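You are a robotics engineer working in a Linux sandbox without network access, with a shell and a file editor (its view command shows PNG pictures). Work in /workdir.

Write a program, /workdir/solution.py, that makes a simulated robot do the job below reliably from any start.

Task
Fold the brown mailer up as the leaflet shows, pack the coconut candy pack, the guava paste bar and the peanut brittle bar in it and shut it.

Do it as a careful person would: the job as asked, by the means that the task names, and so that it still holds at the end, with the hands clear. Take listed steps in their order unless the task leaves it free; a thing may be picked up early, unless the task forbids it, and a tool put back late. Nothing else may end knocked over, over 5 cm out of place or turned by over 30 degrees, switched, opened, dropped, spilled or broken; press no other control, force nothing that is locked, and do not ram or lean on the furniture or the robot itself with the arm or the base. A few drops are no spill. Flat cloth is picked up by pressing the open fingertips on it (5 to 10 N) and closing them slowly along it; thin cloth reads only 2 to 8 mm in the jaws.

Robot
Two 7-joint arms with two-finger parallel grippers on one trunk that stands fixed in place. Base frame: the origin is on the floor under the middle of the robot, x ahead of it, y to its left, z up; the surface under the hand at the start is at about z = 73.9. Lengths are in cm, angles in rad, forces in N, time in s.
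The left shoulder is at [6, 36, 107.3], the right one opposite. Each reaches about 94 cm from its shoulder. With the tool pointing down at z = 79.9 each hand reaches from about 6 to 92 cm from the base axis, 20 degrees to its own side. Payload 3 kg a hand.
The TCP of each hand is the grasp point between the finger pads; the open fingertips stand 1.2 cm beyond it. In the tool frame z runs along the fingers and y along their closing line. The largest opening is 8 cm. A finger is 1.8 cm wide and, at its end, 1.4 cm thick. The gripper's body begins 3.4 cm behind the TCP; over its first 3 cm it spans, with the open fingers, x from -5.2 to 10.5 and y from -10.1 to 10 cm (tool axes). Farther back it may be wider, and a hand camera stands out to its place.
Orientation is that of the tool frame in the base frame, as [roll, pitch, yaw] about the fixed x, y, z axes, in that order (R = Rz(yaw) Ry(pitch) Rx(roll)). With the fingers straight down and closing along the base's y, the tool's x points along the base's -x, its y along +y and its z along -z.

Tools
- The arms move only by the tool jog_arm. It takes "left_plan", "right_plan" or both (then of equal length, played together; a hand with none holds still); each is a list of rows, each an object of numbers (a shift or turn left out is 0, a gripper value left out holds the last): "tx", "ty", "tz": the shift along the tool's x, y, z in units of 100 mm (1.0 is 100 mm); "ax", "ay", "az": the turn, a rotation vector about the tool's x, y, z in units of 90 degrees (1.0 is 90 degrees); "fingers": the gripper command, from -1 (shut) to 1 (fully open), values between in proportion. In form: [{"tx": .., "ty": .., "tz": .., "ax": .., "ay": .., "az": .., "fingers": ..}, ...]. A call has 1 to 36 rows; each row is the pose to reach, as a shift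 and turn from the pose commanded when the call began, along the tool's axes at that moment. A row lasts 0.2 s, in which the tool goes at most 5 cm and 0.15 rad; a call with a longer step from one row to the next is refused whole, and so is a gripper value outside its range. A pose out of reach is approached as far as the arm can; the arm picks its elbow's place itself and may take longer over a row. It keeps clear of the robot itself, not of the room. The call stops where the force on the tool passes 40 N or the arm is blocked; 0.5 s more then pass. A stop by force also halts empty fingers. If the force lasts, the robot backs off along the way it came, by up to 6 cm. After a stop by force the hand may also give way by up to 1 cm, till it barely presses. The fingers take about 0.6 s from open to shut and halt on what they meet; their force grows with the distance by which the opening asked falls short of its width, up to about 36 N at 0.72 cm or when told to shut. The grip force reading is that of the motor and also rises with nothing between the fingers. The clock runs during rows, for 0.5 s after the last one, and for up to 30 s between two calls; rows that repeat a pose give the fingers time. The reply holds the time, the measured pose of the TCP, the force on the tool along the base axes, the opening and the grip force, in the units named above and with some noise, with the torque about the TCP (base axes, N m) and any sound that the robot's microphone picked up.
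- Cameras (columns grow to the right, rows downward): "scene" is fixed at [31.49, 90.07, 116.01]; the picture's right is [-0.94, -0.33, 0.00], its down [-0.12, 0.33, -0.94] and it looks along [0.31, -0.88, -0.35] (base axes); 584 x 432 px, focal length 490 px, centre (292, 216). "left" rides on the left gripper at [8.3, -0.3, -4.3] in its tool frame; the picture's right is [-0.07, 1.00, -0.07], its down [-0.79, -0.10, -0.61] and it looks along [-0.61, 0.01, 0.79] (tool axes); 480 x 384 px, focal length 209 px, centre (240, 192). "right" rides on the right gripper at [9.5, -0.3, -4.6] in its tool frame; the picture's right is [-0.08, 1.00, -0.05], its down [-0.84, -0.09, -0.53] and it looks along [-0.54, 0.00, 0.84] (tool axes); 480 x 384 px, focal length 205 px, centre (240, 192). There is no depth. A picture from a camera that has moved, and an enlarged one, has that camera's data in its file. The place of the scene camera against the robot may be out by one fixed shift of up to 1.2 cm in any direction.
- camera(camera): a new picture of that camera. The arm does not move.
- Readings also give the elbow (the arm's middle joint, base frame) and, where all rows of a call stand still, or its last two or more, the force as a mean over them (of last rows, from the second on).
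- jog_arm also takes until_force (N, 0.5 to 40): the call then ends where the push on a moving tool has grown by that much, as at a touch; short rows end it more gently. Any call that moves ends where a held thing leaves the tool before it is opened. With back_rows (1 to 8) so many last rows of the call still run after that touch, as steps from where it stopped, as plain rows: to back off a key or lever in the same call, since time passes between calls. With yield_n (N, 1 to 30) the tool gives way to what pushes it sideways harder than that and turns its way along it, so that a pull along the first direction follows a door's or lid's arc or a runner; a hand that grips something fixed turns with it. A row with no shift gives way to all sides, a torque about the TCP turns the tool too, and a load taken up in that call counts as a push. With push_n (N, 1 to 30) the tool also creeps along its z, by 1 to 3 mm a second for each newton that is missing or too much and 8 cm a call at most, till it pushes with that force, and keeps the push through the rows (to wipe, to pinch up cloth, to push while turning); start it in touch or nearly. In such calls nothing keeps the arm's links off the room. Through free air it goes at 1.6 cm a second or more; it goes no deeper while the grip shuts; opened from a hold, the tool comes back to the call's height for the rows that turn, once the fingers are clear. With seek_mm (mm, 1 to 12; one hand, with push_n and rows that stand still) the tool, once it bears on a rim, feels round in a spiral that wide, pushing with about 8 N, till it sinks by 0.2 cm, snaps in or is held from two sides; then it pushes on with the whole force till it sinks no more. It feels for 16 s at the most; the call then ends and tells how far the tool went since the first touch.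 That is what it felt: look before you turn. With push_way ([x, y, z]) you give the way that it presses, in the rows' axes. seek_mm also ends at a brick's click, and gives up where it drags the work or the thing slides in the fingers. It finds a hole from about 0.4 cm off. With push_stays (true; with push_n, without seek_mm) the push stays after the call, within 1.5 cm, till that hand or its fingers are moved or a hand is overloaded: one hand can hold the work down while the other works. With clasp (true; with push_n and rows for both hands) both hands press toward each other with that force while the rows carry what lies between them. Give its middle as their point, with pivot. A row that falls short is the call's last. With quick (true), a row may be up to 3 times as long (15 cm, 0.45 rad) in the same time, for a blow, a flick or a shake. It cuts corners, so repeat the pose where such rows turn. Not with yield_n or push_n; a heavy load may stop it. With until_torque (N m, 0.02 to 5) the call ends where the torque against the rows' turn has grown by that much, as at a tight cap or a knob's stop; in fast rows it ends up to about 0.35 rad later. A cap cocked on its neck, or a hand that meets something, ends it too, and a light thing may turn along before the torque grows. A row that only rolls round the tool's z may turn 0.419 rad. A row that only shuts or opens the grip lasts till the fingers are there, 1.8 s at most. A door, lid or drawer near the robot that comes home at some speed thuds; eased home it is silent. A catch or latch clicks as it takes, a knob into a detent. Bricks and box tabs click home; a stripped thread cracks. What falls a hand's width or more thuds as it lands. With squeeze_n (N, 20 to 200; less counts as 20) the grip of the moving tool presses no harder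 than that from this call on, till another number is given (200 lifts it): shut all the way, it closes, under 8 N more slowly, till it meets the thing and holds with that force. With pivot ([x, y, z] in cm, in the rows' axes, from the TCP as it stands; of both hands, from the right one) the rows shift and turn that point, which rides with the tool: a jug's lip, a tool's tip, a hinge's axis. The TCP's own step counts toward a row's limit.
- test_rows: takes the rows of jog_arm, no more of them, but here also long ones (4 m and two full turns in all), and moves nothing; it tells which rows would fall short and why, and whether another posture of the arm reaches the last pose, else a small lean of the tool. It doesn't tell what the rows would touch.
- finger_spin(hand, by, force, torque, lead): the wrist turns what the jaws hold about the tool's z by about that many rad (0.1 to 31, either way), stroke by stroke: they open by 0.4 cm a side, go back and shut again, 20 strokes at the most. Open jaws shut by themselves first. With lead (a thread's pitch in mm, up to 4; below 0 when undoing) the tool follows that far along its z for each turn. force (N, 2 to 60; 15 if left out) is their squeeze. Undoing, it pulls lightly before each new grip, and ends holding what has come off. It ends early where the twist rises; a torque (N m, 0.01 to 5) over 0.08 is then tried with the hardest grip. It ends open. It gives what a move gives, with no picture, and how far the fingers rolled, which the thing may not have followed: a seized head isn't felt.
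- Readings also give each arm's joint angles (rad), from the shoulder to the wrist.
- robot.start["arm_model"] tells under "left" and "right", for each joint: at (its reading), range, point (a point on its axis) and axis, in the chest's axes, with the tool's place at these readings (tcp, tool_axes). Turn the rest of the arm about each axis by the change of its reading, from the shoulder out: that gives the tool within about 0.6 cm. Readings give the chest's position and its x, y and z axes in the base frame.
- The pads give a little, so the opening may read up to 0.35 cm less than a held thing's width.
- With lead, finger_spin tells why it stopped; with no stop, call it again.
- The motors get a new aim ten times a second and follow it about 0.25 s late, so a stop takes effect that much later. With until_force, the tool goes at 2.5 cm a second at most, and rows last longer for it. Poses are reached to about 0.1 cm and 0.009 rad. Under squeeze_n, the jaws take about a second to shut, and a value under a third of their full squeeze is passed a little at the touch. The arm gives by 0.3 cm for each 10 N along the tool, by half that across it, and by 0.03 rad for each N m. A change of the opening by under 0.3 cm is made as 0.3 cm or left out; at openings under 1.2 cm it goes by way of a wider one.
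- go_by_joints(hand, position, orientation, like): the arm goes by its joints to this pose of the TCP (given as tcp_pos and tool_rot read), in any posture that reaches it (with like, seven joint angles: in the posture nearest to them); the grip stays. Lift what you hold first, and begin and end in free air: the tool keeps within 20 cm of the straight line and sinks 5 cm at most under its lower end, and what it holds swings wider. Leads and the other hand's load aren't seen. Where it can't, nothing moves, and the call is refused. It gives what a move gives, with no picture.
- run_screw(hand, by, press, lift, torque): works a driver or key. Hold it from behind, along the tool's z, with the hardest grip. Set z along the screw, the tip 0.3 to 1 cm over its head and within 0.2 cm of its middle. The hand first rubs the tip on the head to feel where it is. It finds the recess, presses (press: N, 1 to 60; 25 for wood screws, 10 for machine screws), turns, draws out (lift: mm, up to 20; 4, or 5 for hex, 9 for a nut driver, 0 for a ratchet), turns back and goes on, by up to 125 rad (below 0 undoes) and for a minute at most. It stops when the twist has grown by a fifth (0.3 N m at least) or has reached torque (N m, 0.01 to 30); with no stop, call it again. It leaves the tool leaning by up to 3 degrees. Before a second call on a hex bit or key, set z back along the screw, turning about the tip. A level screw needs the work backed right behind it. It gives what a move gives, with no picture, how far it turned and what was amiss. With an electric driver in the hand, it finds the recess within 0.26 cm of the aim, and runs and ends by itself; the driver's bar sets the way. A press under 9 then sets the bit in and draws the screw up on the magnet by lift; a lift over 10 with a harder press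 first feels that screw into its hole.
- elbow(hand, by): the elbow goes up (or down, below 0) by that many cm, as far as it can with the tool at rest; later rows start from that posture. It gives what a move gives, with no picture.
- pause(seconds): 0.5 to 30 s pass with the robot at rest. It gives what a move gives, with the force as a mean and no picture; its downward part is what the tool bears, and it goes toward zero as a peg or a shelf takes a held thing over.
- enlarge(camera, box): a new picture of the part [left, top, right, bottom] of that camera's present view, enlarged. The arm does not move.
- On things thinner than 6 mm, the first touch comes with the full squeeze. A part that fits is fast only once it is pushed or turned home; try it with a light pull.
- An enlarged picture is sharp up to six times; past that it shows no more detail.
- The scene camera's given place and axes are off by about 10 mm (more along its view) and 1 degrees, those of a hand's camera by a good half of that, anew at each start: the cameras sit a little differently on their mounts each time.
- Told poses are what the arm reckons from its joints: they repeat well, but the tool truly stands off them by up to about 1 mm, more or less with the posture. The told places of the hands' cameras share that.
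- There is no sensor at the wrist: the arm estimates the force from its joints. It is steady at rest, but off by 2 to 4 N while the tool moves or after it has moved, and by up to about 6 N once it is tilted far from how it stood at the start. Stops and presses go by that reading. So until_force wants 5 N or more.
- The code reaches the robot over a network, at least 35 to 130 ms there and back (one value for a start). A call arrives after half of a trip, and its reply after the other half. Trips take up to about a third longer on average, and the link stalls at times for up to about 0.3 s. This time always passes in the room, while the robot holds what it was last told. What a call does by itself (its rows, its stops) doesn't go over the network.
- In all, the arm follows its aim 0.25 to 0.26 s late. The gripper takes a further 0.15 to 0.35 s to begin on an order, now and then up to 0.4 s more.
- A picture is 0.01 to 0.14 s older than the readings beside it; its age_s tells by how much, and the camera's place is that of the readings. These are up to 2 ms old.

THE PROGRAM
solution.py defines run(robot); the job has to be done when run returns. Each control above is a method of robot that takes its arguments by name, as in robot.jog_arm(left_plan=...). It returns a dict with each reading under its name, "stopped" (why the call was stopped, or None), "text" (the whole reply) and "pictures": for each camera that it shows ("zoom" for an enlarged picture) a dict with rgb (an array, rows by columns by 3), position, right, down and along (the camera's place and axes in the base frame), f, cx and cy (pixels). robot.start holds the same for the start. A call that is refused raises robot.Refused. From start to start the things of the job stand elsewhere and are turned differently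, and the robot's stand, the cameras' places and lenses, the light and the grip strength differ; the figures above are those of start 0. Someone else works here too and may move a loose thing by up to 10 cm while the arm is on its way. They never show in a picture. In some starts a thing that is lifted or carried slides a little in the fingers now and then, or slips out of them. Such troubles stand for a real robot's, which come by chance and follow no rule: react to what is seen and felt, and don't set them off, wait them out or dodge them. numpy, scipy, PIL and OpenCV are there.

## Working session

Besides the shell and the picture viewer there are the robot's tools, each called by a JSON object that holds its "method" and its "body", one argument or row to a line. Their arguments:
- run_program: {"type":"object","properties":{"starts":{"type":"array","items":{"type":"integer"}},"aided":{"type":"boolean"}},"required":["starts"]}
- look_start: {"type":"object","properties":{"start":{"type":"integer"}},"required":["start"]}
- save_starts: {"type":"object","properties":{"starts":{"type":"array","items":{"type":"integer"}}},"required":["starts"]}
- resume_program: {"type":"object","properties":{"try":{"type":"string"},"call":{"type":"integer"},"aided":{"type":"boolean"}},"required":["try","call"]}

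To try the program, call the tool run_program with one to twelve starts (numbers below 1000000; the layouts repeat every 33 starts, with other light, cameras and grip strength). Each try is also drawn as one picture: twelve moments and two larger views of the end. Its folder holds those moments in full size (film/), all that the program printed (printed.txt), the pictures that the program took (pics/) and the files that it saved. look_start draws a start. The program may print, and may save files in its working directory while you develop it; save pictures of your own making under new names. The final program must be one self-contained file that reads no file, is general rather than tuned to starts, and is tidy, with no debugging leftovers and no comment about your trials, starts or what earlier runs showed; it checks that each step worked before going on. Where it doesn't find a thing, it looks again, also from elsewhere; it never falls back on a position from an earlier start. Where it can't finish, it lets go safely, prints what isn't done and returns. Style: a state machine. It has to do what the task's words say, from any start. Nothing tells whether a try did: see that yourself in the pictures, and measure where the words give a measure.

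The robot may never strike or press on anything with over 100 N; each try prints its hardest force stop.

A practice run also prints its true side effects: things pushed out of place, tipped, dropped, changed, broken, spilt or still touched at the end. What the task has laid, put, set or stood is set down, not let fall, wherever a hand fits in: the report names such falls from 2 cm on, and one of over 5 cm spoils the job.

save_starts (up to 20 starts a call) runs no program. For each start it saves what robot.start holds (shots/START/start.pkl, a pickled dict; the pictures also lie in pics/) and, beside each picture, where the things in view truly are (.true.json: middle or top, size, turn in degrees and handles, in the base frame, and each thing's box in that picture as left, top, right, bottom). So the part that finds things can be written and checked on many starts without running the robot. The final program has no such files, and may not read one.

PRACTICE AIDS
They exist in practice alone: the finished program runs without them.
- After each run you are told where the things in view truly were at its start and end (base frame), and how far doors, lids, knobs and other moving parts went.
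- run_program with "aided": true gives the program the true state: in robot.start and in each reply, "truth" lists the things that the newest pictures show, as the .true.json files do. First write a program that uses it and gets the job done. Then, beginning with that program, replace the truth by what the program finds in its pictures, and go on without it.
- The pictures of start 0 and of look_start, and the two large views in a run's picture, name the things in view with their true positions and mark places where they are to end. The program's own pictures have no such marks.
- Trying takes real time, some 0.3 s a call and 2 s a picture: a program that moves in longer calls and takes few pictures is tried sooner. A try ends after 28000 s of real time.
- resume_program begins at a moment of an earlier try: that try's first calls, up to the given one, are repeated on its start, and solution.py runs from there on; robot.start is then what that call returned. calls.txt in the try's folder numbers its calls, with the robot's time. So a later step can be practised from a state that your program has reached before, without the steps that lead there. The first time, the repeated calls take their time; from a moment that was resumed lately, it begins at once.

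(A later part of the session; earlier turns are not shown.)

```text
truly, at the start (base frame, cm): brown mailer middle [56.4, -8.3, 74.6], turned -47.0 degrees; coconut candy pack middle [47.4, -39.1, 75.3]; brown mailer inside top [56.7, -8.0, 74.8], turned -47.0 degrees; guava paste bar middle [62.7, -34.1, 75.3], turned 103.0 degrees; peanut brittle bar middle [34.4, 19.6, 75.3], turned 93.0 degrees; brown mailer left inner wall middle [41.5, 7.5, 74.6], turned to 0.0 degrees (shut 90.0, open 0.0); brown mailer left wall top middle [44.3, 4.6, 74.6], turned to 0.0 degrees (shut 90.0, open 0.0); brown mailer left outer wall middle [47.1, 1.6, 74.6], turned to -0.0 degrees (shut 90.0, open 0.0); brown mailer right front ear middle [57.9, -23.4, 74.6], turned to -0.0 degrees (shut 90.0, open 0.0); brown mailer left front ear middle [41.4, -5.9, 74.6], turned to -0.0 degrees (shut 90.0, open 0.0); brown mailer left back ear middle [54.9, 6.8, 74.6], turned to 0.0 degrees (shut 90.0, open 0.0); brown mailer front wall middle [49.6, -14.7, 74.6], turned to -0.0 degrees (shut 90.0, open 0.0); brown mailer right wall top middle [68.6, -21.1, 74.6], turned to 0.0 degrees (shut 90.0, open 0.0); brown mailer left lid wing middle [62.0, 12.8, 74.6], turned to 0.0 degrees (shut 90.0, open 0.0); brown mailer right outer wall middle [65.8, -18.2, 74.6], turned to -0.0 degrees (shut 90.0, open 0.0); brown mailer back wall middle [63.3, -1.8, 74.6], turned to -0.0 degrees (shut 90.0, open 0.0)
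truly, at the end (base frame, cm): brown mailer right wall top middle [41.3, -13.4, 82.2], turned to 88.9 degrees (shut 90.0, open 0.0); brown mailer left wall top middle [39.9, 5.6, 82.2], turned to 89.6 degrees (shut 90.0, open 0.0); brown mailer right outer wall middle [41.3, -13.7, 78.4], turned to 89.6 degrees (shut 90.0, open 0.0); brown mailer left lid wing middle [40.2, 4.5, 79.2], turned to 95.2 degrees (shut 90.0, open 0.0); brown mailer right inner wall middle [41.3, -13.0, 78.5], turned to 90.5 degrees (shut 90.0, open 0.0); brown mailer left outer wall middle [39.9, 5.9, 78.4], turned to 89.6 degrees (shut 90.0, open 0.0); brown mailer left inner wall middle [40.0, 5.2, 78.5], turned to 89.9 degrees (shut 90.0, open 0.0); brown mailer lid middle [40.6, -3.9, 82.0], turned to 90.7 degrees (shut 90.0, open 0.0); brown mailer tuck flap middle [35.2, -4.3, 78.4], turned to 88.9 degrees (shut 90.0, open 0.0); brown mailer front wall middle [34.9, -4.3, 78.4], turned to 89.3 degrees (shut 90.0, open 0.0); brown mailer back wall middle [46.2, -3.5, 78.4], turned to 91.0 degrees (shut 90.0, open 0.0)
truly, parts that move: brown mailer left inner wall turns from 90 (shut) to 0 (open) degrees: 0 at the start, 0 to 99.1 on the way, 89.9 at the end; brown mailer left wall top turns from 90 (shut) to 0 (open) degrees: 0 at the start, 0 to 99.4 on the way, 89.6 at the end; brown mailer left outer wall turns from 90 (shut) to 0 (open) degrees: -0 at the start, -1.4 to 90.3 on the way, 89.6 at the end; brown mailer right front ear turns from 90 (shut) to 0 (open) degrees: -0 at the start, -0 to 150.1 on the way, 89.5 at the end; brown mailer left front ear turns from 90 (shut) to 0 (open) degrees: -0 at the start, -0 to 148.9 on the way, 89.5 at the end; brown mailer left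 back ear turns from 90 (shut) to 0 (open) degrees: 0 at the start, -69.9 to 154.5 on the way, 89.5 at the end; brown mailer front wall turns from 90 (shut) to 0 (open) degrees: -0 at the start, -43.2 to 90.5 on the way, 89.3 at the end; brown mailer right wall top turns from 90 (shut) to 0 (open) degrees: 0 at the start, -0.2 to 90.3 on the way, 88.9 at the end
The mailer is packed and shut.

start 149: the program ran to its end; ended at 835 s after 403 calls; force stops 0; side effects: none; picture: runs/132_start149/film.png
truly, at the start (base frame, cm): brown mailer middle [48.7, 5.5, 74.4], turned -120.0 degrees; coconut candy pack middle [52.6, 39.7, 75.1]; brown mailer inside top [49.1, 5.3, 74.5], turned -120.0 degrees; guava paste bar middle [43.0, -27.0, 75.1], turned 180.0 degrees; peanut brittle bar middle [65.1, -22.8, 75.0], turned -80.0 degrees; brown mailer right back ear middle [50.7, -9.6, 74.4], turned to 0.0 degrees (shut 90.0, open 0.0); brown mailer right lid wing middle [59.0, -13.8, 74.4], turned to 0.0 degrees (shut 90.0, open 0.0); brown mailer right inner wall middle [37.8, -13.3, 74.4], turned to 0.0 degrees (shut 90.0, open 0.0); brown mailer right wall top middle [39.9, -9.8, 74.4], turned to 0.0 degrees (shut 90.0, open 0.0); brown mailer left front ear middle [46.8, 20.5, 74.4], turned to -0.0 degrees (shut 90.0, open 0.0); brown mailer right outer wall middle [41.9, -6.3, 74.4], turned to -0.0 degrees (shut 90.0, open 0.0); brown mailer left outer wall middle [55.6, 17.2, 74.4], turned to -0.0 degrees (shut 90.0, open 0.0); brown mailer left wall top middle [57.6, 20.8, 74.4], turned to 0.0 degrees (shut 90.0, open 0.0); brown mailer left inner wall middle [59.6, 24.2, 74.4], turned to 0.0 degrees (shut 90.0, open 0.0); brown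 mailer front wall middle [40.6, 10.2, 74.4], turned to -0.0 degrees (shut 90.0, open 0.0); brown mailer lid middle [64.9, -3.9, 74.4], turned to -0.0 degrees (shut 90.0, open 0.0)
truly, at the end (base frame, cm): brown mailer right wall top middle [44.9, -11.0, 81.9], turned to 87.8 degrees (shut 90.0, open 0.0); brown mailer left wall top middle [44.7, 8.0, 81.9], turned to 88.5 degrees (shut 90.0, open 0.0); brown mailer left lid wing middle [44.9, 6.9, 79.0], turned to 96.6 degrees (shut 90.0, open 0.0); brown mailer right inner wall middle [44.9, -10.7, 78.2], turned to 91.6 degrees (shut 90.0, open 0.0); brown mailer left outer wall middle [44.7, 8.3, 78.2], turned to 89.6 degrees (shut 90.0, open 0.0); brown mailer left inner wall middle [44.7, 7.6, 78.2], turned to 91.0 degrees (shut 90.0, open 0.0); brown mailer lid middle [44.8, -1.5, 81.7], turned to 90.8 degrees (shut 90.0, open 0.0); brown mailer tuck flap middle [39.4, -1.6, 78.1], turned to 88.9 degrees (shut 90.0, open 0.0); brown mailer front wall middle [39.1, -1.6, 78.1], turned to 89.3 degrees (shut 90.0, open 0.0); brown mailer back wall middle [50.4, -1.5, 78.2], turned to 91.0 degrees (shut 90.0, open 0.0)
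truly, parts that move: brown mailer right back ear turns from 90 (shut) to 0 (open) degrees: 0 at the start, -69.2 to 153.4 on the way, 89.5 at the end; brown mailer right lid wing turns from 90 (shut) to 0 (open) degrees: 0 at the start, 0 to 164 on the way, 95.9 at the end; brown mailer right inner wall turns from 90 (shut) to 0 (open) degrees: 0 at the start, 0 to 106.5 on the way, 91.6 at the end; brown mailer right wall top turns from 90 (shut) to 0 (open) degrees: 0 at the start, -0.2 to 89.2 on the way, 87.8 at the end; brown mailer left front ear turns from 90 (shut) to 0 (open) degrees: -0 at the start, -0 to 151.4 on the way, 89.5 at the end; brown mailer right outer wall turns from 90 (shut) to 0 (open) degrees: -0 at the start, -0.1 to 90.3 on the way, 89.6 at the end; brown mailer left outer wall turns from 90 (shut) to 0 (open) degrees: -0 at the start, -1.6 to 90.3 on the way, 89.6 at the end; brown mailer left wall top turns from 90 (shut) to 0 (open) degrees: 0 at the start, 0 to 99.6 on the way, 88.5 at the end
The mailer is packed and shut.
```

{"method": "run_program", "body": {
  "starts": [151,153,154,156,157,159,160,162,163,164]
}}

```text
start 151: the program ran to its end; ended at 836 s after 396 calls; force stops 0; side effects: none; picture: runs/133_start151/film.png
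truly, at the start (base frame, cm): brown mailer middle [67.3, 6.6, 74.6], turned 120.0 degrees; coconut candy pack middle [81.1, -29.5, 75.3]; brown mailer inside top [66.9, 6.4, 74.8], turned 120.0 degrees; guava paste bar middle [55.6, -38.1, 75.4], turned 84.0 degrees; peanut brittle bar middle [55.6, 33.8, 75.2], turned -132.0 degrees; brown mailer right back ear middle [53.2, 12.4, 74.6], turned to 0.0 degrees (shut 90.0, open 0.0); brown mailer right lid wing middle [45.4, 7.2, 74.6], turned to 0.0 degrees (shut 90.0, open 0.0); brown mailer right outer wall middle [60.4, 18.4, 74.6], turned to -0.0 degrees (shut 90.0, open 0.0); brown mailer right wall top middle [58.4, 21.9, 74.6], turned to 0.0 degrees (shut 90.0, open 0.0); brown mailer right inner wall middle [56.4, 25.4, 74.6], turned to 0.0 degrees (shut 90.0, open 0.0); brown mailer left lid wing middle [57.0, -12.6, 74.6], turned to 0.0 degrees (shut 90.0, open 0.0); brown mailer back wall middle [59.1, 1.9, 74.6], turned to -0.0 degrees (shut 90.0, open 0.0); brown mailer lid middle [51.1, -2.7, 74.6], turned to -0.0 degrees (shut 90.0, open 0.0); brown mailer right front ear middle [69.2, 21.7, 74.6], turned to -0.0 degrees (shut 90.0, open 0.0); brown mailer left back ear middle [65.3, -8.4, 74.6], turned to 0.0 degrees (shut 90.0, open 0.0); brown mailer tuck flap middle [43.5, -7.2, 74.6], turned to -0.0 degrees (shut 90.0, open 0.0)
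truly, at the end (base frame, cm): brown mailer middle [47.8, 3.7, 74.6], turned -97.0 degrees; coconut candy pack middle [47.6, 2.6, 75.6]; guava paste bar middle [47.5, 3.0, 77.4], turned 83.0 degrees; peanut brittle bar middle [48.1, 4.5, 79.0], turned -97.0 degrees; brown mailer left wall top middle [49.0, 13.1, 82.1], turned to 88.4 degrees (shut 90.0, open 0.0); brown mailer right wall top middle [46.6, -5.8, 82.1], turned to 88.8 degrees (shut 90.0, open 0.0); brown mailer left lid wing middle [49.0, 11.9, 79.2], turned to 96.8 degrees (shut 90.0, open 0.0); brown mailer left outer wall middle [49.0, 13.4, 78.4], turned to 89.6 degrees (shut 90.0, open 0.0); brown mailer right lid wing middle [46.9, -4.7, 79.2], turned to 97.1 degrees (shut 90.0, open 0.0); brown mailer left inner wall middle [48.9, 12.7, 78.4], turned to 91.1 degrees (shut 90.0, open 0.0); brown mailer right outer wall middle [46.6, -6.1, 78.4], turned to 89.6 degrees (shut 90.0, open 0.0); brown mailer right inner wall middle [46.6, -5.4, 78.4], turned to 90.7 degrees (shut 90.0, open 0.0); brown mailer lid middle [47.8, 3.7, 81.9], turned to 91.0 degrees (shut 90.0, open 0.0); brown mailer right back ear middle [49.6, -6.2, 78.2], turned to 89.5 degrees (shut 90.0, open 0.0); brown mailer tuck flap middle [42.4, 4.3, 78.3], turned to 88.7 degrees (shut 90.0, open 0.0); brown mailer front wall middle [42.1, 4.4, 78.3], turned to 89.3 degrees (shut 90.0, open 0.0)
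truly, parts that move: brown mailer right back ear turns from 90 (shut) to 0 (open) degrees: 0 at the start, -70.1 to 156.1 on the way, 89.5 at the end; brown mailer right lid wing turns from 90 (shut) to 0 (open) degrees: 0 at the start, 0 to 165.5 on the way, 97.1 at the end; brown mailer right outer wall turns from 90 (shut) to 0 (open) degrees: -0 at the start, -1.8 to 90.3 on the way, 89.6 at the end; brown mailer right wall top turns from 90 (shut) to 0 (open) degrees: 0 at the start, 0 to 99.4 on the way, 88.8 at the end; brown mailer right inner wall turns from 90 (shut) to 0 (open) degrees: 0 at the start, 0 to 98.7 on the way, 90.7 at the end; brown mailer left lid wing turns from 90 (shut) to 0 (open) degrees: 0 at the start, 0 to 164.8 on the way, 96.8 at the end; brown mailer back wall turns from 90 (shut) to 0 (open) degrees: -0 at the start, -0 to 159.9 on the way, 91 at the end; brown mailer lid turns from 90 (shut) to 0 (open) degrees: -0 at the start, -86.2 to 91 on the way, 91 at the end
The mailer is packed and shut.

start 153: the program ran to its end; ended at 862 s after 413 calls; force stops 0; side effects: none; picture: runs/133_start153/film.png
truly, at the start (base frame, cm): brown mailer middle [57.3, 12.1, 74.5], turned -74.0 degrees; coconut candy pack middle [44.9, 46.4, 75.2]; brown mailer inside top [57.7, 12.2, 74.6], turned -74.0 degrees; guava paste bar middle [81.5, -10.7, 75.1], turned 164.0 degrees; peanut brittle bar middle [65.1, -21.1, 75.1], turned -106.0 degrees; brown mailer left wall top middle [52.5, 29.2, 74.5], turned to 0.0 degrees (shut 90.0, open 0.0); brown mailer left inner wall middle [51.4, 33.0, 74.5], turned to 0.0 degrees (shut 90.0, open 0.0); brown mailer left outer wall middle [53.6, 25.2, 74.5],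 turned to -0.0 degrees (shut 90.0, open 0.0); brown mailer left back ear middle [62.9, 26.2, 74.5], turned to 0.0 degrees (shut 90.0, open 0.0); leaflet middle [65.9, 53.5, 87.6], turned -68.0 degrees; brown mailer right inner wall middle [63.2, -8.8, 74.5], turned to 0.0 degrees (shut 90.0, open 0.0); brown mailer left front ear middle [45.1, 21.2, 74.5], turned to -0.0 degrees (shut 90.0, open 0.0); brown mailer right wall top middle [62.1, -4.9, 74.5], turned to 0.0 degrees (shut 90.0, open 0.0); brown mailer left lid wing middle [72.1, 28.2, 74.5], turned to 0.0 degrees (shut 90.0, open 0.0); brown mailer right outer wall middle [61.0, -1.0, 74.5], turned to -0.0 degrees (shut 90.0, open 0.0); brown mailer right front ear middle [51.6, -2.0, 74.5], turned to -0.0 degrees (shut 90.0, open 0.0)
truly, at the end (base frame, cm): brown mailer right wall top middle [46.4, -13.4, 82.0], turned to 90.2 degrees (shut 90.0, open 0.0); brown mailer left wall top middle [43.6, 5.4, 82.0], turned to 88.1 degrees (shut 90.0, open 0.0); brown mailer left lid wing middle [43.9, 4.4, 79.2], turned to 95.8 degrees (shut 90.0, open 0.0); brown mailer right outer wall middle [46.5, -13.7, 78.3], turned to 89.6 degrees (shut 90.0, open 0.0); brown mailer right inner wall middle [46.4, -13.0, 78.3], turned to 89.3 degrees (shut 90.0, open 0.0); brown mailer left outer wall middle [43.5, 5.8, 78.3], turned to 89.6 degrees (shut 90.0, open 0.0); brown mailer left inner wall middle [43.6, 5.1, 78.3], turned to 91.4 degrees (shut 90.0, open 0.0); brown mailer lid middle [45.0, -4.0, 82.0], turned to 89.2 degrees (shut 90.0, open 0.0); brown mailer tuck flap middle [39.7, -4.8, 78.5], turned to 90.5 degrees (shut 90.0, open 0.0); brown mailer front wall middle [39.4, -4.8, 78.2], turned to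 89.3 degrees (shut 90.0, open 0.0); brown mailer back wall middle [50.5, -3.1, 78.3], turned to 91.0 degrees (shut 90.0, open 0.0)
truly, parts that move: brown mailer left wall top turns from 90 (shut) to 0 (open) degrees: 0 at the start, -0.2 to 89.8 on the way, 88.1 at the end; brown mailer left inner wall turns from 90 (shut) to 0 (open) degrees: 0 at the start, 0 to 102.2 on the way, 91.4 at the end; brown mailer left outer wall turns from 90 (shut) to 0 (open) degrees: -0 at the start, -0.2 to 90.4 on the way, 89.6 at the end; brown mailer left back ear turns from 90 (shut) to 0 (open) degrees: 0 at the start, -70.7 to 155.9 on the way, 89.5 at the end; brown mailer right inner wall turns from 90 (shut) to 0 (open) degrees: 0 at the start, 0 to 101.2 on the way, 89.3 at the end; brown mailer left front ear turns from 90 (shut) to 0 (open) degrees: -0 at the start, -0 to 150.6 on the way, 89.5 at the end; brown mailer right wall top turns from 90 (shut) to 0 (open) degrees: 0 at the start, 0 to 99.5 on the way, 90.2 at the end; brown mailer left lid wing turns from 90 (shut) to 0 (open) degrees: 0 at the start, 0 to 162.9 on the way, 95.8 at the end
The mailer is packed and shut.

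start 154: the program ran to its end; ended at 819 s after 402 calls; force stops 0; side effects: none; picture: runs/133_start154/film.png
truly, at the start (base frame, cm): brown mailer middle [56.9, -7.6, 74.2], turned -126.0 degrees; coconut candy pack middle [62.1, -38.8, 74.9]; brown mailer inside top [57.2, -7.8, 74.4], turned -126.0 degrees; guava paste bar middle [58.9, 40.5, 74.9], turned 157.0 degrees; peanut brittle bar middle [42.4, -37.2, 74.8], turned -162.0 degrees; brown mailer right lid wing middle [65.2, -27.8, 74.2], turned to 0.0 degrees (shut 90.0, open 0.0); brown mailer right back ear middle [57.4, -22.8, 74.2], turned to 0.0 degrees (shut 90.0, open 0.0); brown mailer right inner wall middle [44.2, -25.2, 74.2], turned to 0.0 degrees (shut 90.0, open 0.0); brown mailer right wall top middle [46.5, -21.9, 74.2], turned to 0.0 degrees (shut 90.0, open 0.0); brown mailer front wall middle [49.3, -2.1, 74.2], turned to 0.0 degrees (shut 90.0, open 0.0); brown mailer right outer wall middle [48.9, -18.6, 74.2], turned to -0.0 degrees (shut 90.0, open 0.0); brown mailer left front ear middle [56.5, 7.6, 74.2], turned to -0.0 degrees (shut 90.0, open 0.0); brown mailer lid middle [72.0, -18.5, 74.2], turned to -0.0 degrees (shut 90.0, open 0.0); brown mailer right front ear middle [42.4, -11.9, 74.2], turned to -0.0 degrees (shut 90.0, open 0.0); brown mailer back wall middle [64.5, -13.1, 74.2], turned to -0.0 degrees (shut 90.0, open 0.0); brown mailer tuck flap middle [79.2, -23.7, 74.2], turned to -0.0 degrees (shut 90.0, open 0.0)
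truly, at the end (base frame, cm): brown mailer right wall top middle [45.9, -11.5, 81.7], turned to 88.6 degrees (shut 90.0, open 0.0); brown mailer left wall top middle [46.1, 7.5, 81.7], turned to 90.2 degrees (shut 90.0, open 0.0); brown mailer right outer wall middle [45.8, -11.8, 78.0], turned to 89.6 degrees (shut 90.0, open 0.0); brown mailer right inner wall middle [45.9, -11.1, 78.0], turned to 90.8 degrees (shut 90.0, open 0.0); brown mailer left lid wing middle [46.3, 6.4, 78.7], turned to 97.3 degrees (shut 90.0, open 0.0); brown mailer left outer wall middle [46.1, 7.9, 78.0], turned to 89.6 degrees (shut 90.0, open 0.0); brown mailer left inner wall middle [46.1, 7.2, 78.0], turned to 89.2 degrees (shut 90.0, open 0.0); brown mailer lid middle [46.0, -2.0, 81.5], turned to 91.4 degrees (shut 90.0, open 0.0); brown mailer front wall middle [40.3, -1.9, 77.9], turned to 89.3 degrees (shut 90.0, open 0.0); brown mailer tuck flap middle [40.6, -1.9, 77.9], turned to 88.3 degrees (shut 90.0, open 0.0); brown mailer back wall middle [51.6, -2.0, 78.0], turned to 91.0 degrees (shut 90.0, open 0.0)
truly, parts that move: brown mailer right lid wing turns from 90 (shut) to 0 (open) degrees: 0 at the start, -0.5 to 163.2 on the way, 95.7 at the end; brown mailer right back ear turns from 90 (shut) to 0 (open) degrees: 0 at the start, -69.3 to 153.7 on the way, 89.5 at the end; brown mailer right inner wall turns from 90 (shut) to 0 (open) degrees: 0 at the start, 0 to 100 on the way, 90.8 at the end; brown mailer right wall top turns from 90 (shut) to 0 (open) degrees: 0 at the start, -0.2 to 89.7 on the way, 88.6 at the end; brown mailer front wall turns from 90 (shut) to 0 (open) degrees: 0 at the start, -42.6 to 90.5 on the way, 89.3 at the end; brown mailer right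 outer wall turns from 90 (shut) to 0 (open) degrees: -0 at the start, -0.1 to 90.3 on the way, 89.6 at the end; brown mailer left front ear turns from 90 (shut) to 0 (open) degrees: -0 at the start, -0 to 149.8 on the way, 89.5 at the end; brown mailer lid turns from 90 (shut) to 0 (open) degrees: -0 at the start, -84 to 91.4 on the way, 91.4 at the end
pack_sweet: stopped in row 12 (right hand): the held thing left the tool; the commanded pose is now the measured one
The mailer is packed and shut.

start 156: the program ran to its end; ended at 851 s after 392 calls; force stops 1, the hardest at 40 N; side effects: none; picture: runs/133_start156/film.png
truly, at the start (base frame, cm): brown mailer middle [41.0, -7.4, 74.5], turned -121.0 degrees; coconut candy pack middle [50.8, -41.2, 75.2]; brown mailer inside top [41.3, -7.6, 74.7], turned -121.0 degrees; guava paste bar middle [37.4, -53.1, 75.3], turned 34.0 degrees; peanut brittle bar middle [45.6, 23.7, 75.1], turned -125.0 degrees; brown mailer right lid wing middle [51.0, -26.8, 74.5], turned to 0.0 degrees (shut 90.0, open 0.0); brown mailer right back ear middle [42.7, -22.5, 74.5], turned to 0.0 degrees (shut 90.0, open 0.0); brown mailer right inner wall middle [29.8, -26.1, 74.5], turned to 0.0 degrees (shut 90.0, open 0.0); brown mailer right wall top middle [31.9, -22.6, 74.5], turned to 0.0 degrees (shut 90.0, open 0.0); brown mailer left front ear middle [39.2, 7.6, 74.5], turned to -0.0 degrees (shut 90.0, open 0.0); brown mailer right outer wall middle [34.0, -19.1, 74.5], turned to -0.0 degrees (shut 90.0, open 0.0); brown mailer left outer wall middle [47.9, 4.2, 74.5], turned to -0.0 degrees (shut 90.0, open 0.0); brown mailer left wall top middle [50.0, 7.7, 74.5], turned to 0.0 degrees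 (shut 90.0, open 0.0); brown mailer lid middle [57.0, -17.0, 74.5], turned to -0.0 degrees (shut 90.0, open 0.0); brown mailer front wall middle [32.9, -2.6, 74.5], turned to 0.0 degrees (shut 90.0, open 0.0); brown mailer tuck flap middle [64.6, -21.6, 74.5], turned to -0.0 degrees (shut 90.0, open 0.0)
truly, at the end (base frame, cm): brown mailer right wall top middle [45.2, -11.4, 82.0], turned to 88.4 degrees (shut 90.0, open 0.0); brown mailer left wall top middle [45.6, 7.7, 82.0], turned to 88.4 degrees (shut 90.0, open 0.0); brown mailer left lid wing middle [45.7, 6.5, 79.1], turned to 96.9 degrees (shut 90.0, open 0.0); brown mailer right outer wall middle [45.2, -11.7, 78.3], turned to 89.6 degrees (shut 90.0, open 0.0); brown mailer right inner wall middle [45.2, -11.0, 78.3], turned to 91.0 degrees (shut 90.0, open 0.0); brown mailer left outer wall middle [45.6, 8.0, 78.3], turned to 89.6 degrees (shut 90.0, open 0.0); brown mailer left inner wall middle [45.5, 7.3, 78.3], turned to 91.1 degrees (shut 90.0, open 0.0); brown mailer lid middle [45.4, -1.9, 81.9], turned to 90.2 degrees (shut 90.0, open 0.0); brown mailer tuck flap middle [40.0, -1.7, 78.4], turned to 89.5 degrees (shut 90.0, open 0.0); brown mailer front wall middle [39.7, -1.7, 78.2], turned to 89.3 degrees (shut 90.0, open 0.0); brown mailer back wall middle [50.9, -2.0, 78.3], turned to 91.0 degrees (shut 90.0, open 0.0)
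truly, parts that move: brown mailer right lid wing turns from 90 (shut) to 0 (open) degrees: 0 at the start, 0 to 165.5 on the way, 97.1 at the end; brown mailer right back ear turns from 90 (shut) to 0 (open) degrees: 0 at the start, -69.5 to 151.9 on the way, 89.5 at the end; brown mailer right inner wall turns from 90 (shut) to 0 (open) degrees: 0 at the start, 0 to 111.3 on the way, 91 at the end; brown mailer right wall top turns from 90 (shut) to 0 (open) degrees: 0 at the start, -0.2 to 89.8 on the way, 88.4 at the end; brown mailer left front ear turns from 90 (shut) to 0 (open) degrees: -0 at the start, -0 to 151.5 on the way, 89.5 at the end; brown mailer right outer wall turns from 90 (shut) to 0 (open) degrees: -0 at the start, -0.2 to 90.3 on the way, 89.6 at the end; brown mailer left outer wall turns from 90 (shut) to 0 (open) degrees: -0 at the start, -1.7 to 90.3 on the way, 89.6 at the end; brown mailer left wall top turns from 90 (shut) to 0 (open) degrees: 0 at the start, 0 to 99.6 on the way, 88.4 at the end
The mailer is packed and shut.

start 157: the program ran to its end; ended at 886 s after 443 calls; force stops 0; side effects: none; picture: runs/133_start157/film.png
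truly, at the start (base frame, cm): brown mailer middle [56.3, 1.1, 74.9], turned -118.0 degrees; coconut candy pack middle [51.9, -31.3, 75.6]; brown mailer inside top [56.7, 0.9, 75.1], turned -118.0 degrees; guava paste bar middle [66.6, -25.6, 75.6], turned 177.0 degrees; peanut brittle bar middle [40.9, 38.9, 75.5], turned -57.0 degrees; brown mailer right inner wall middle [46.1, -18.0, 74.9], turned to 0.0 degrees (shut 90.0, open 0.0); brown mailer left front ear middle [53.9, 16.1, 74.9], turned to -0.0 degrees (shut 90.0, open 0.0); brown mailer left outer wall middle [62.8, 13.1, 74.9], turned to -0.0 degrees (shut 90.0, open 0.0); brown mailer right wall top middle [48.0, -14.5, 74.9], turned to 0.0 degrees (shut 90.0, open 0.0); brown mailer right back ear middle [58.8, -13.9, 74.9], turned to 0.0 degrees (shut 90.0, open 0.0); brown mailer left wall top middle [64.7, 16.7, 74.9], turned to 0.0 degrees (shut 90.0, open 0.0); brown mailer left inner wall middle [66.6, 20.2, 74.9], turned to 0.0 degrees (shut 90.0, open 0.0); brown mailer right outer wall middle [49.9, -10.9, 74.9], turned to -0.0 degrees (shut 90.0, open 0.0); brown mailer right lid wing middle [67.3, -17.8, 74.9], turned to 0.0 degrees (shut 90.0, open 0.0); brown mailer front wall middle [48.1, 5.5, 74.9], turned to -0.0 degrees (shut 90.0, open 0.0); brown mailer left back ear middle [70.2, 7.3, 74.9], turned to 0.0 degrees (shut 90.0, open 0.0)
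truly, at the end (base frame, cm): brown mailer right wall top middle [44.0, -11.8, 82.4], turned to 88.2 degrees (shut 90.0, open 0.0); brown mailer left wall top middle [43.9, 7.2, 82.4], turned to 89.7 degrees (shut 90.0, open 0.0); brown mailer right outer wall middle [44.0, -12.1, 78.7], turned to 89.6 degrees (shut 90.0, open 0.0); brown mailer left lid wing middle [44.0, 6.1, 79.5], turned to 95.9 degrees (shut 90.0, open 0.0); brown mailer right inner wall middle [44.0, -11.4, 78.7], turned to 91.2 degrees (shut 90.0, open 0.0); brown mailer left outer wall middle [43.9, 7.6, 78.7], turned to 89.6 degrees (shut 90.0, open 0.0); brown mailer left inner wall middle [43.9, 6.9, 78.7], turned to 89.8 degrees (shut 90.0, open 0.0); brown mailer lid middle [43.9, -2.3, 82.3], turned to 90.3 degrees (shut 90.0, open 0.0); brown mailer tuck flap middle [38.5, -2.3, 78.7], turned to 89.4 degrees (shut 90.0, open 0.0); brown mailer front wall middle [38.2, -2.3, 78.6], turned to 89.3 degrees (shut 90.0, open 0.0); brown mailer back wall middle [49.5, -2.2, 78.7], turned to 91.0 degrees (shut 90.0, open 0.0)
truly, parts that move: brown mailer right inner wall turns from 90 (shut) to 0 (open) degrees: 0 at the start, 0 to 110.8 on the way, 91.2 at the end; brown mailer left front ear turns from 90 (shut) to 0 (open) degrees: -0 at the start, -0 to 148.8 on the way, 89.5 at the end; brown mailer left outer wall turns from 90 (shut) to 0 (open) degrees: -0 at the start, -1.7 to 90.3 on the way, 89.6 at the end; brown mailer right wall top turns from 90 (shut) to 0 (open) degrees: 0 at the start, -0.2 to 89.4 on the way, 88.2 at the end; brown mailer right back ear turns from 90 (shut) to 0 (open) degrees: 0 at the start, -69.7 to 153.2 on the way, 89.5 at the end; brown mailer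 left wall top turns from 90 (shut) to 0 (open) degrees: 0 at the start, 0 to 99.4 on the way, 89.7 at the end; brown mailer left inner wall turns from 90 (shut) to 0 (open) degrees: 0 at the start, 0 to 98.8 on the way, 89.8 at the end; brown mailer right outer wall turns from 90 (shut) to 0 (open) degrees: -0 at the start, -0.3 to 90.3 on the way, 89.6 at the end
lift_front: the mailer does not lie at the table's edge
The mailer is packed and shut.

start 159: the program ran to its end; ended at 882 s after 455 calls; force stops 0; side effects: none; picture: runs/133_start159/film.png
truly, at the start (base frame, cm): brown mailer middle [54.0, 7.5, 73.2], turned -94.0 degrees; coconut candy pack middle [69.5, -26.6, 73.9]; brown mailer inside top [54.4, 7.5, 73.3], turned -94.0 degrees; guava paste bar middle [42.5, 33.2, 73.9], turned -142.0 degrees; peanut brittle bar middle [48.9, -25.9, 73.9], turned 79.0 degrees; brown mailer left outer wall middle [55.0, 21.1, 73.2], turned to -0.0 degrees (shut 90.0, open 0.0); brown mailer left wall top middle [55.3, 25.2, 73.2], turned to 0.0 degrees (shut 90.0, open 0.0); brown mailer left front ear middle [45.6, 20.2, 73.2], turned to -0.0 degrees (shut 90.0, open 0.0); brown mailer left inner wall middle [55.6, 29.2, 73.2], turned to 0.0 degrees (shut 90.0, open 0.0); brown mailer left back ear middle [64.1, 18.9, 73.2], turned to 0.0 degrees (shut 90.0, open 0.0); brown mailer front wall middle [44.7, 8.2, 73.2], turned to 0.0 degrees (shut 90.0, open 0.0); brown mailer right inner wall middle [52.5, -14.1, 73.2], turned to 0.0 degrees (shut 90.0, open 0.0); brown mailer back wall middle [63.4, 6.9, 73.2], turned to -0.0 degrees (shut 90.0, open 0.0); brown mailer right wall top middle [52.8, -10.1, 73.2], turned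 to 0.0 degrees (shut 90.0, open 0.0); brown mailer left lid wing middle [73.4, 17.7, 73.2], turned to 0.0 degrees (shut 90.0, open 0.0); brown mailer right outer wall middle [53.1, -6.0, 73.2], turned to -0.0 degrees (shut 90.0, open 0.0)
truly, at the end (base frame, cm): brown mailer right wall top middle [45.5, -11.5, 80.7], turned to 88.1 degrees (shut 90.0, open 0.0); brown mailer left wall top middle [45.4, 7.6, 80.7], turned to 89.3 degrees (shut 90.0, open 0.0); brown mailer right inner wall middle [45.5, -11.1, 77.0], turned to 91.3 degrees (shut 90.0, open 0.0); brown mailer left lid wing middle [45.6, 6.4, 77.7], turned to 96.6 degrees (shut 90.0, open 0.0); brown mailer left outer wall middle [45.4, 7.9, 77.0], turned to 89.6 degrees (shut 90.0, open 0.0); brown mailer left inner wall middle [45.4, 7.2, 77.0], turned to 90.2 degrees (shut 90.0, open 0.0); brown mailer lid middle [45.5, -1.9, 80.5], turned to 91.3 degrees (shut 90.0, open 0.0); brown mailer front wall middle [39.8, -2.0, 76.9], turned to 89.3 degrees (shut 90.0, open 0.0); brown mailer tuck flap middle [40.1, -2.0, 76.8], turned to 88.3 degrees (shut 90.0, open 0.0); brown mailer back wall middle [51.0, -1.9, 76.9], turned to 91.0 degrees (shut 90.0, open 0.0)
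truly, parts that move: brown mailer left outer wall turns from 90 (shut) to 0 (open) degrees: -0 at the start, -1.6 to 90.3 on the way, 89.6 at the end; brown mailer left wall top turns from 90 (shut) to 0 (open) degrees: 0 at the start, 0 to 99.6 on the way, 89.3 at the end; brown mailer left front ear turns from 90 (shut) to 0 (open) degrees: -0 at the start, -0 to 148.5 on the way, 89.5 at the end; brown mailer left inner wall turns from 90 (shut) to 0 (open) degrees: 0 at the start, 0 to 99.2 on the way, 90.2 at the end; brown mailer left back ear turns from 90 (shut) to 0 (open) degrees: 0 at the start, -70.5 to 154.8 on the way, 89.5 at the end; brown mailer front wall turns from 90 (shut) to 0 (open) degrees: 0 at the start, -42.6 to 90.4 on the way, 89.3 at the end; brown mailer right inner wall turns from 90 (shut) to 0 (open) degrees: 0 at the start, 0 to 110 on the way, 91.3 at the end; brown mailer back wall turns from 90 (shut) to 0 (open) degrees: -0 at the start, -0 to 160.1 on the way, 91 at the end
pack_sweet: stopped in row 4 (right hand): the held thing left the tool; the commanded pose is now the measured one
pack_sweet: stopped in row 6 (right hand): the held thing left the tool; the commanded pose is now the measured one
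The mailer is packed and shut.

start 160: the program ran to its end; ended at 831 s after 403 calls; force stops 0; side effects: none; picture: runs/133_start160/film.png
truly, at the start (base frame, cm): brown mailer middle [53.2, 4.5, 73.7], turned -100.0 degrees; coconut candy pack middle [62.8, -34.5, 74.4]; brown mailer inside top [53.6, 4.5, 73.9], turned -100.0 degrees; guava paste bar middle [35.3, 40.7, 74.4], turned -28.0 degrees; peanut brittle bar middle [65.9, -26.1, 74.3], turned 9.0 degrees; brown mailer right inner wall middle [49.6, -16.9, 73.7], turned to 0.0 degrees (shut 90.0, open 0.0); brown mailer right wall top middle [50.2, -12.9, 73.7], turned to 0.0 degrees (shut 90.0, open 0.0); brown mailer right outer wall middle [50.9, -8.9, 73.7], turned to -0.0 degrees (shut 90.0, open 0.0); brown mailer right back ear middle [60.3, -8.9, 73.7], turned to 0.0 degrees (shut 90.0, open 0.0); brown mailer left front ear middle [46.1, 18.0, 73.7], turned to -0.0 degrees (shut 90.0, open 0.0); brown mailer right lid wing middle [69.6, -9.9, 73.7], turned to 0.0 degrees (shut 90.0, open 0.0); brown mailer left wall top middle [56.2, 22.0, 73.7], turned to 0.0 degrees (shut 90.0, open 0.0); brown mailer left inner wall middle [56.9, 25.9, 73.7], turned to 0.0 degrees (shut 90.0, open 0.0); brown mailer left outer wall middle [55.5, 17.9, 73.7], turned to -0.0 degrees (shut 90.0, open 0.0); brown mailer right front ear middle [42.1, -5.7, 73.7], turned to -0.0 degrees (shut 90.0, open 0.0); brown mailer front wall middle [44.0, 6.1, 73.7], turned to 0.0 degrees (shut 90.0, open 0.0)
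truly, at the end (base frame, cm): brown mailer right wall top middle [46.1, -11.4, 81.2], turned to 88.8 degrees (shut 90.0, open 0.0); brown mailer left wall top middle [46.3, 7.6, 81.2], turned to 88.5 degrees (shut 90.0, open 0.0); brown mailer left lid wing middle [46.4, 6.5, 78.3], turned to 96.4 degrees (shut 90.0, open 0.0); brown mailer right outer wall middle [46.1, -11.8, 77.5], turned to 89.6 degrees (shut 90.0, open 0.0); brown mailer right inner wall middle [46.1, -11.1, 77.5], turned to 90.7 degrees (shut 90.0, open 0.0); brown mailer left outer wall middle [46.3, 7.9, 77.5], turned to 89.6 degrees (shut 90.0, open 0.0); brown mailer left inner wall middle [46.3, 7.2, 77.5], turned to 90.9 degrees (shut 90.0, open 0.0); brown mailer lid middle [46.2, -1.9, 81.1], turned to 90.0 degrees (shut 90.0, open 0.0); brown mailer tuck flap middle [40.8, -1.9, 77.6], turned to 89.7 degrees (shut 90.0, open 0.0); brown mailer front wall middle [40.5, -1.9, 77.4], turned to 89.3 degrees (shut 90.0, open 0.0); brown mailer back wall middle [51.8, -2.0, 77.5], turned to 91.0 degrees (shut 90.0, open 0.0)
truly, parts that move: brown mailer right inner wall turns from 90 (shut) to 0 (open) degrees: 0 at the start, 0 to 111.2 on the way, 90.7 at the end; brown mailer right wall top turns from 90 (shut) to 0 (open) degrees: 0 at the start, -0.2 to 90 on the way, 88.8 at the end; brown mailer right outer wall turns from 90 (shut) to 0 (open) degrees: -0 at the start, -0.2 to 90.3 on the way, 89.6 at the end; brown mailer right back ear turns from 90 (shut) to 0 (open) degrees: 0 at the start, -68.3 to 154.2 on the way, 89.5 at the end; brown mailer left front ear turns from 90 (shut) to 0 (open) degrees: -0 at the start, -0 to 148.4 on the way, 89.5 at the end; brown mailer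 right lid wing turns from 90 (shut) to 0 (open) degrees: 0 at the start, 0 to 163 on the way, 95.8 at the end; brown mailer left wall top turns from 90 (shut) to 0 (open) degrees: 0 at the start, 0 to 99.4 on the way, 88.5 at the end; brown mailer left inner wall turns from 90 (shut) to 0 (open) degrees: 0 at the start, 0 to 110.8 on the way, 90.9 at the end
The mailer is packed and shut.

start 162: the program ran to its end; ended at 879 s after 423 calls; force stops 0; side effects: none; picture: runs/133_start162/film.png
truly, at the start (base frame, cm): brown mailer middle [43.8, 2.9, 75.0], turned -113.0 degrees; coconut candy pack middle [54.3, -29.4, 75.7]; brown mailer inside top [44.1, 2.7, 75.2], turned -113.0 degrees; guava paste bar middle [65.7, -31.5, 75.8], turned -128.0 degrees; peanut brittle bar middle [40.4, 38.6, 75.8], turned 136.0 degrees; brown mailer left outer wall middle [49.1, 15.4, 75.0], turned to -0.0 degrees (shut 90.0, open 0.0); brown mailer left wall top middle [50.7, 19.2, 75.0], turned to 0.0 degrees (shut 90.0, open 0.0); brown mailer left inner wall middle [52.3, 22.9, 75.0], turned to 0.0 degrees (shut 90.0, open 0.0); brown mailer left front ear middle [40.0, 17.6, 75.0], turned to -0.0 degrees (shut 90.0, open 0.0); brown mailer left back ear middle [57.0, 10.3, 75.0], turned to 0.0 degrees (shut 90.0, open 0.0); brown mailer front wall middle [35.2, 6.6, 75.0], turned to 0.0 degrees (shut 90.0, open 0.0); brown mailer back wall middle [52.4, -0.8, 75.0], turned to -0.0 degrees (shut 90.0, open 0.0); brown mailer left lid wing middle [65.4, 6.2, 75.0], turned to 0.0 degrees (shut 90.0, open 0.0); brown mailer right inner wall middle [35.3, -17.1, 75.0], turned to 0.0 degrees (shut 90.0, open 0.0); brown mailer right back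 ear middle [47.6, -11.8, 75.0], turned to 0.0 degrees (shut 90.0, open 0.0); brown mailer right lid wing middle [56.4, -15.0, 75.0], turned to 0.0 degrees (shut 90.0, open 0.0)
truly, at the end (base frame, cm): brown mailer right wall top middle [46.8, -13.6, 82.6], turned to 89.5 degrees (shut 90.0, open 0.0); brown mailer left wall top middle [44.4, 5.3, 82.6], turned to 87.7 degrees (shut 90.0, open 0.0); brown mailer right outer wall middle [46.8, -13.9, 78.8], turned to 89.6 degrees (shut 90.0, open 0.0); brown mailer right inner wall middle [46.7, -13.2, 78.9], turned to 90.0 degrees (shut 90.0, open 0.0); brown mailer left lid wing middle [44.7, 4.2, 79.6], turned to 97.0 degrees (shut 90.0, open 0.0); brown mailer left outer wall middle [44.3, 5.6, 78.8], turned to 89.6 degrees (shut 90.0, open 0.0); brown mailer left inner wall middle [44.4, 4.9, 78.9], turned to 91.8 degrees (shut 90.0, open 0.0); brown mailer lid middle [45.6, -4.1, 82.4], turned to 91.0 degrees (shut 90.0, open 0.0); brown mailer front wall middle [39.9, -4.9, 78.8], turned to 89.3 degrees (shut 90.0, open 0.0); brown mailer back wall middle [51.1, -3.4, 78.8], turned to 91.0 degrees (shut 90.0, open 0.0)
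truly, parts that move: brown mailer left outer wall turns from 90 (shut) to 0 (open) degrees: -0 at the start, -0.4 to 90.4 on the way, 89.6 at the end; brown mailer left wall top turns from 90 (shut) to 0 (open) degrees: 0 at the start, -0.2 to 89.7 on the way, 87.7 at the end; brown mailer left inner wall turns from 90 (shut) to 0 (open) degrees: 0 at the start, 0 to 110.5 on the way, 91.8 at the end; brown mailer left front ear turns from 90 (shut) to 0 (open) degrees: -0 at the start, -0 to 150.6 on the way, 89.5 at the end; brown mailer left back ear turns from 90 (shut) to 0 (open) degrees: 0 at the start, -70.5 to 154.3 on the way, 89.5 at the end; brown mailer front wall turns from 90 (shut) to 0 (open) degrees: 0 at the start, -42.8 to 90.9 on the way, 89.3 at the end; brown mailer back wall turns from 90 (shut) to 0 (open) degrees: -0 at the start, -0 to 160.1 on the way, 91 at the end; brown mailer left lid wing turns from 90 (shut) to 0 (open) degrees: 0 at the start, 0 to 165.1 on the way, 97 at the end
The mailer is packed and shut.

start 163: the program ran to its end; ended at 835 s after 383 calls; force stops 0; side effects: none; picture: runs/133_start163/film.png
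truly, at the start (base frame, cm): brown mailer middle [56.9, -9.8, 74.8], turned -53.0 degrees; coconut candy pack middle [54.2, 44.7, 75.5]; brown mailer inside top [57.2, -9.6, 74.9], turned -53.0 degrees; guava paste bar middle [48.8, -38.0, 75.5], turned 67.0 degrees; peanut brittle bar middle [73.3, -40.0, 75.5], turned 126.0 degrees; brown mailer right front ear middle [56.7, -25.0, 74.8], turned to -0.0 degrees (shut 90.0, open 0.0); brown mailer front wall middle [49.4, -15.4, 74.8], turned to 0.0 degrees (shut 90.0, open 0.0); brown mailer right outer wall middle [65.0, -20.7, 74.8], turned to -0.0 degrees (shut 90.0, open 0.0); brown mailer right wall top middle [67.5, -24.0, 74.8], turned to 0.0 degrees (shut 90.0, open 0.0); brown mailer left back ear middle [57.1, 5.3, 74.8], turned to 0.0 degrees (shut 90.0, open 0.0); brown mailer left front ear middle [42.2, -5.8, 74.8], turned to -0.0 degrees (shut 90.0, open 0.0); brown mailer left lid wing middle [64.8, 10.5, 74.8], turned to 0.0 degrees (shut 90.0, open 0.0); brown mailer right inner wall middle [69.9, -27.2, 74.8], turned to 0.0 degrees (shut 90.0, open 0.0); brown mailer left wall top middle [46.3, 4.3, 74.8], turned to 0.0 degrees (shut 90.0, open 0.0); brown mailer left inner wall middle [43.8, 7.5, 74.8], turned to 0.0 degrees (shut 90.0, open 0.0); brown mailer left outer wall middle [48.7, 1.1, 74.8], turned to -0.0 degrees (shut 90.0, open 0.0)
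truly, at the end (base frame, cm): brown mailer right wall top middle [47.0, -11.0, 82.3], turned to 88.6 degrees (shut 90.0, open 0.0); brown mailer left wall top middle [46.7, 8.0, 82.3], turned to 88.4 degrees (shut 90.0, open 0.0); brown mailer left lid wing middle [46.9, 6.8, 79.4], turned to 97.3 degrees (shut 90.0, open 0.0); brown mailer right inner wall middle [46.9, -10.6, 78.6], turned to 90.9 degrees (shut 90.0, open 0.0); brown mailer left outer wall middle [46.7, 8.3, 78.5], turned to 89.6 degrees (shut 90.0, open 0.0); brown mailer left inner wall middle [46.7, 7.6, 78.6], turned to 91.1 degrees (shut 90.0, open 0.0); brown mailer lid middle [46.9, -1.5, 82.1], turned to 90.3 degrees (shut 90.0, open 0.0); brown mailer tuck flap middle [41.4, -1.6, 78.6], turned to 89.4 degrees (shut 90.0, open 0.0); brown mailer front wall middle [41.1, -1.6, 78.5], turned to 89.3 degrees (shut 90.0, open 0.0); brown mailer back wall middle [52.4, -1.4, 78.5], turned to 91.0 degrees (shut 90.0, open 0.0)
truly, parts that move: brown mailer right front ear turns from 90 (shut) to 0 (open) degrees: -0 at the start, -0 to 148.1 on the way, 89.5 at the end; brown mailer front wall turns from 90 (shut) to 0 (open) degrees: 0 at the start, -42.6 to 90.5 on the way, 89.3 at the end; brown mailer right outer wall turns from 90 (shut) to 0 (open) degrees: -0 at the start, -0.4 to 90.4 on the way, 89.6 at the end; brown mailer right wall top turns from 90 (shut) to 0 (open) degrees: 0 at the start, -0.2 to 90.1 on the way, 88.6 at the end; brown mailer left back ear turns from 90 (shut) to 0 (open) degrees: 0 at the start, -69.7 to 155.3 on the way, 89.5 at the end; brown mailer left front ear turns from 90 (shut) to 0 (open) degrees: -0 at the start, -0 to 149.6 on the way, 89.5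 at the end; brown mailer left lid wing turns from 90 (shut) to 0 (open) degrees: 0 at the start, 0 to 165.8 on the way, 97.3 at the end; brown mailer right inner wall turns from 90 (shut) to 0 (open) degrees: 0 at the start, 0 to 112.5 on the way, 90.9 at the end
The mailer is packed and shut.

start 164: the program ran to its end; ended at 847 s after 404 calls; force stops 0; side effects: none; picture: runs/133_start164/film.png
truly, at the start (base frame, cm): brown mailer middle [45.6, 12.3, 74.6], turned -113.0 degrees; coconut candy pack middle [60.2, 42.4, 75.3]; brown mailer inside top [46.0, 12.1, 74.7], turned -113.0 degrees; guava paste bar middle [48.4, -33.0, 75.3], turned -179.0 degrees; peanut brittle bar middle [64.4, -24.1, 75.2], turned 171.0 degrees; brown mailer left wall top middle [52.6, 28.5, 74.6], turned to 0.0 degrees (shut 90.0, open 0.0); brown mailer left outer wall middle [51.0, 24.8, 74.6], turned to -0.0 degrees (shut 90.0, open 0.0); brown mailer left inner wall middle [54.2, 32.2, 74.6], turned to 0.0 degrees (shut 90.0, open 0.0); brown mailer left back ear middle [58.9, 19.6, 74.6], turned to 0.0 degrees (shut 90.0, open 0.0); brown mailer left front ear middle [41.9, 27.0, 74.6], turned to -0.0 degrees (shut 90.0, open 0.0); brown mailer right lid wing middle [58.1, -5.6, 74.6], turned to 0.0 degrees (shut 90.0, open 0.0); brown mailer back wall middle [54.2, 8.5, 74.6], turned to -0.0 degrees (shut 90.0, open 0.0); brown mailer left lid wing middle [67.2, 15.5, 74.6], turned to 0.0 degrees (shut 90.0, open 0.0); brown mailer front wall middle [37.0, 16.0, 74.6], turned to -0.0 degrees (shut 90.0, open 0.0); brown mailer tuck flap middle [70.9, 1.4, 74.6], turned to -0.0 degrees (shut 90.0, open 0.0); brown mailer right back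 ear middle [49.3, -2.4, 74.6], turned to 0.0 degrees (shut 90.0, open 0.0)
truly, at the end (base frame, cm): brown mailer right wall top middle [46.0, -11.5, 82.1], turned to 87.8 degrees (shut 90.0, open 0.0); brown mailer left wall top middle [45.8, 7.6, 82.1], turned to 88.5 degrees (shut 90.0, open 0.0); brown mailer left lid wing middle [46.0, 6.4, 79.3], turned to 96.6 degrees (shut 90.0, open 0.0); brown mailer right inner wall middle [46.0, -11.1, 78.4], turned to 91.6 degrees (shut 90.0, open 0.0); brown mailer left outer wall middle [45.8, 7.9, 78.4], turned to 89.6 degrees (shut 90.0, open 0.0); brown mailer left inner wall middle [45.9, 7.2, 78.4], turned to 90.9 degrees (shut 90.0, open 0.0); brown mailer lid middle [45.9, -2.0, 82.0], turned to 89.4 degrees (shut 90.0, open 0.0); brown mailer tuck flap middle [40.5, -2.0, 78.6], turned to 90.3 degrees (shut 90.0, open 0.0); brown mailer front wall middle [40.2, -2.0, 78.3], turned to 89.3 degrees (shut 90.0, open 0.0); brown mailer back wall middle [51.5, -1.9, 78.3], turned to 91.0 degrees (shut 90.0, open 0.0)
truly, parts that move: brown mailer left wall top turns from 90 (shut) to 0 (open) degrees: 0 at the start, 0 to 99.5 on the way, 88.5 at the end; brown mailer left outer wall turns from 90 (shut) to 0 (open) degrees: -0 at the start, -1.8 to 90.3 on the way, 89.6 at the end; brown mailer left inner wall turns from 90 (shut) to 0 (open) degrees: 0 at the start, 0 to 101.6 on the way, 90.9 at the end; brown mailer left back ear turns from 90 (shut) to 0 (open) degrees: 0 at the start, -69.6 to 156.3 on the way, 89.5 at the end; brown mailer left front ear turns from 90 (shut) to 0 (open) degrees: -0 at the start, -0 to 149.2 on the way, 89.5 at the end; brown mailer right lid wing turns from 90 (shut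) to 0 (open) degrees: 0 at the start, 0 to 162.8 on the way, 93.3 at the end; brown mailer back wall turns from 90 (shut) to 0 (open) degrees: -0 at the start, -0 to 159.8 on the way, 91 at the end; brown mailer left lid wing turns from 90 (shut) to 0 (open) degrees: 0 at the start, 0 to 164.6 on the way, 96.6 at the end
The mailer is packed and shut.
```

```bash
cd /workdir && cat > dev/endings.py <<'E'
import sys,glob
from PIL import Image, ImageDraw
runs=sorted(sum((glob.glob(f'runs/{a}_*') for a in sys.argv[1:]),[]))
W,H=250,185
sheet=Image.new('RGB',(W*6,H*((len(runs)+2)//3)))
for k,r in enumerate(runs):
    pics=sorted(p for p in glob.glob(r+'/pics/*.png') if 'scene' not in p)
    film=sorted(glob.glob(r+'/film/*.png'))
    for j,p in enumerate((pics[-11],film[-1])):
        im=Image.open(p).convert('RGB').resize((W,H))
        ImageDraw.Draw(im).text((2,2),r.split('start')[1],fill='yellow')
        sheet.paste(im,((k%3*2+j)*W,k//3*H))
sheet.save('tmp/end_more.png')
E
python3 dev/endings.py 132 133
for r in 131_start143 132_start133 132_start145 133_start154 133_start159 131_start138 132_start132 133_start156; do echo == $r; grep -n -i "stop\|left the\|limit\|thud" runs/$r/calls.txt | cut -c1-200 | head -4; done; head -3 runs/133_start154/calls.txt; cmp solution.py runs/133_start164/solution.py && echo same; grep -c "open(\|truth\|pickle" solution.py
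```

```text
== 131_start143
== 132_start133
== 132_start145
== 133_start154
== 133_start159
== 131_start138
== 132_start132
== 133_start156
1 0.8 s jog_arm
2 6.4 s jog_arm
3 6.5 s camera
same
0
```

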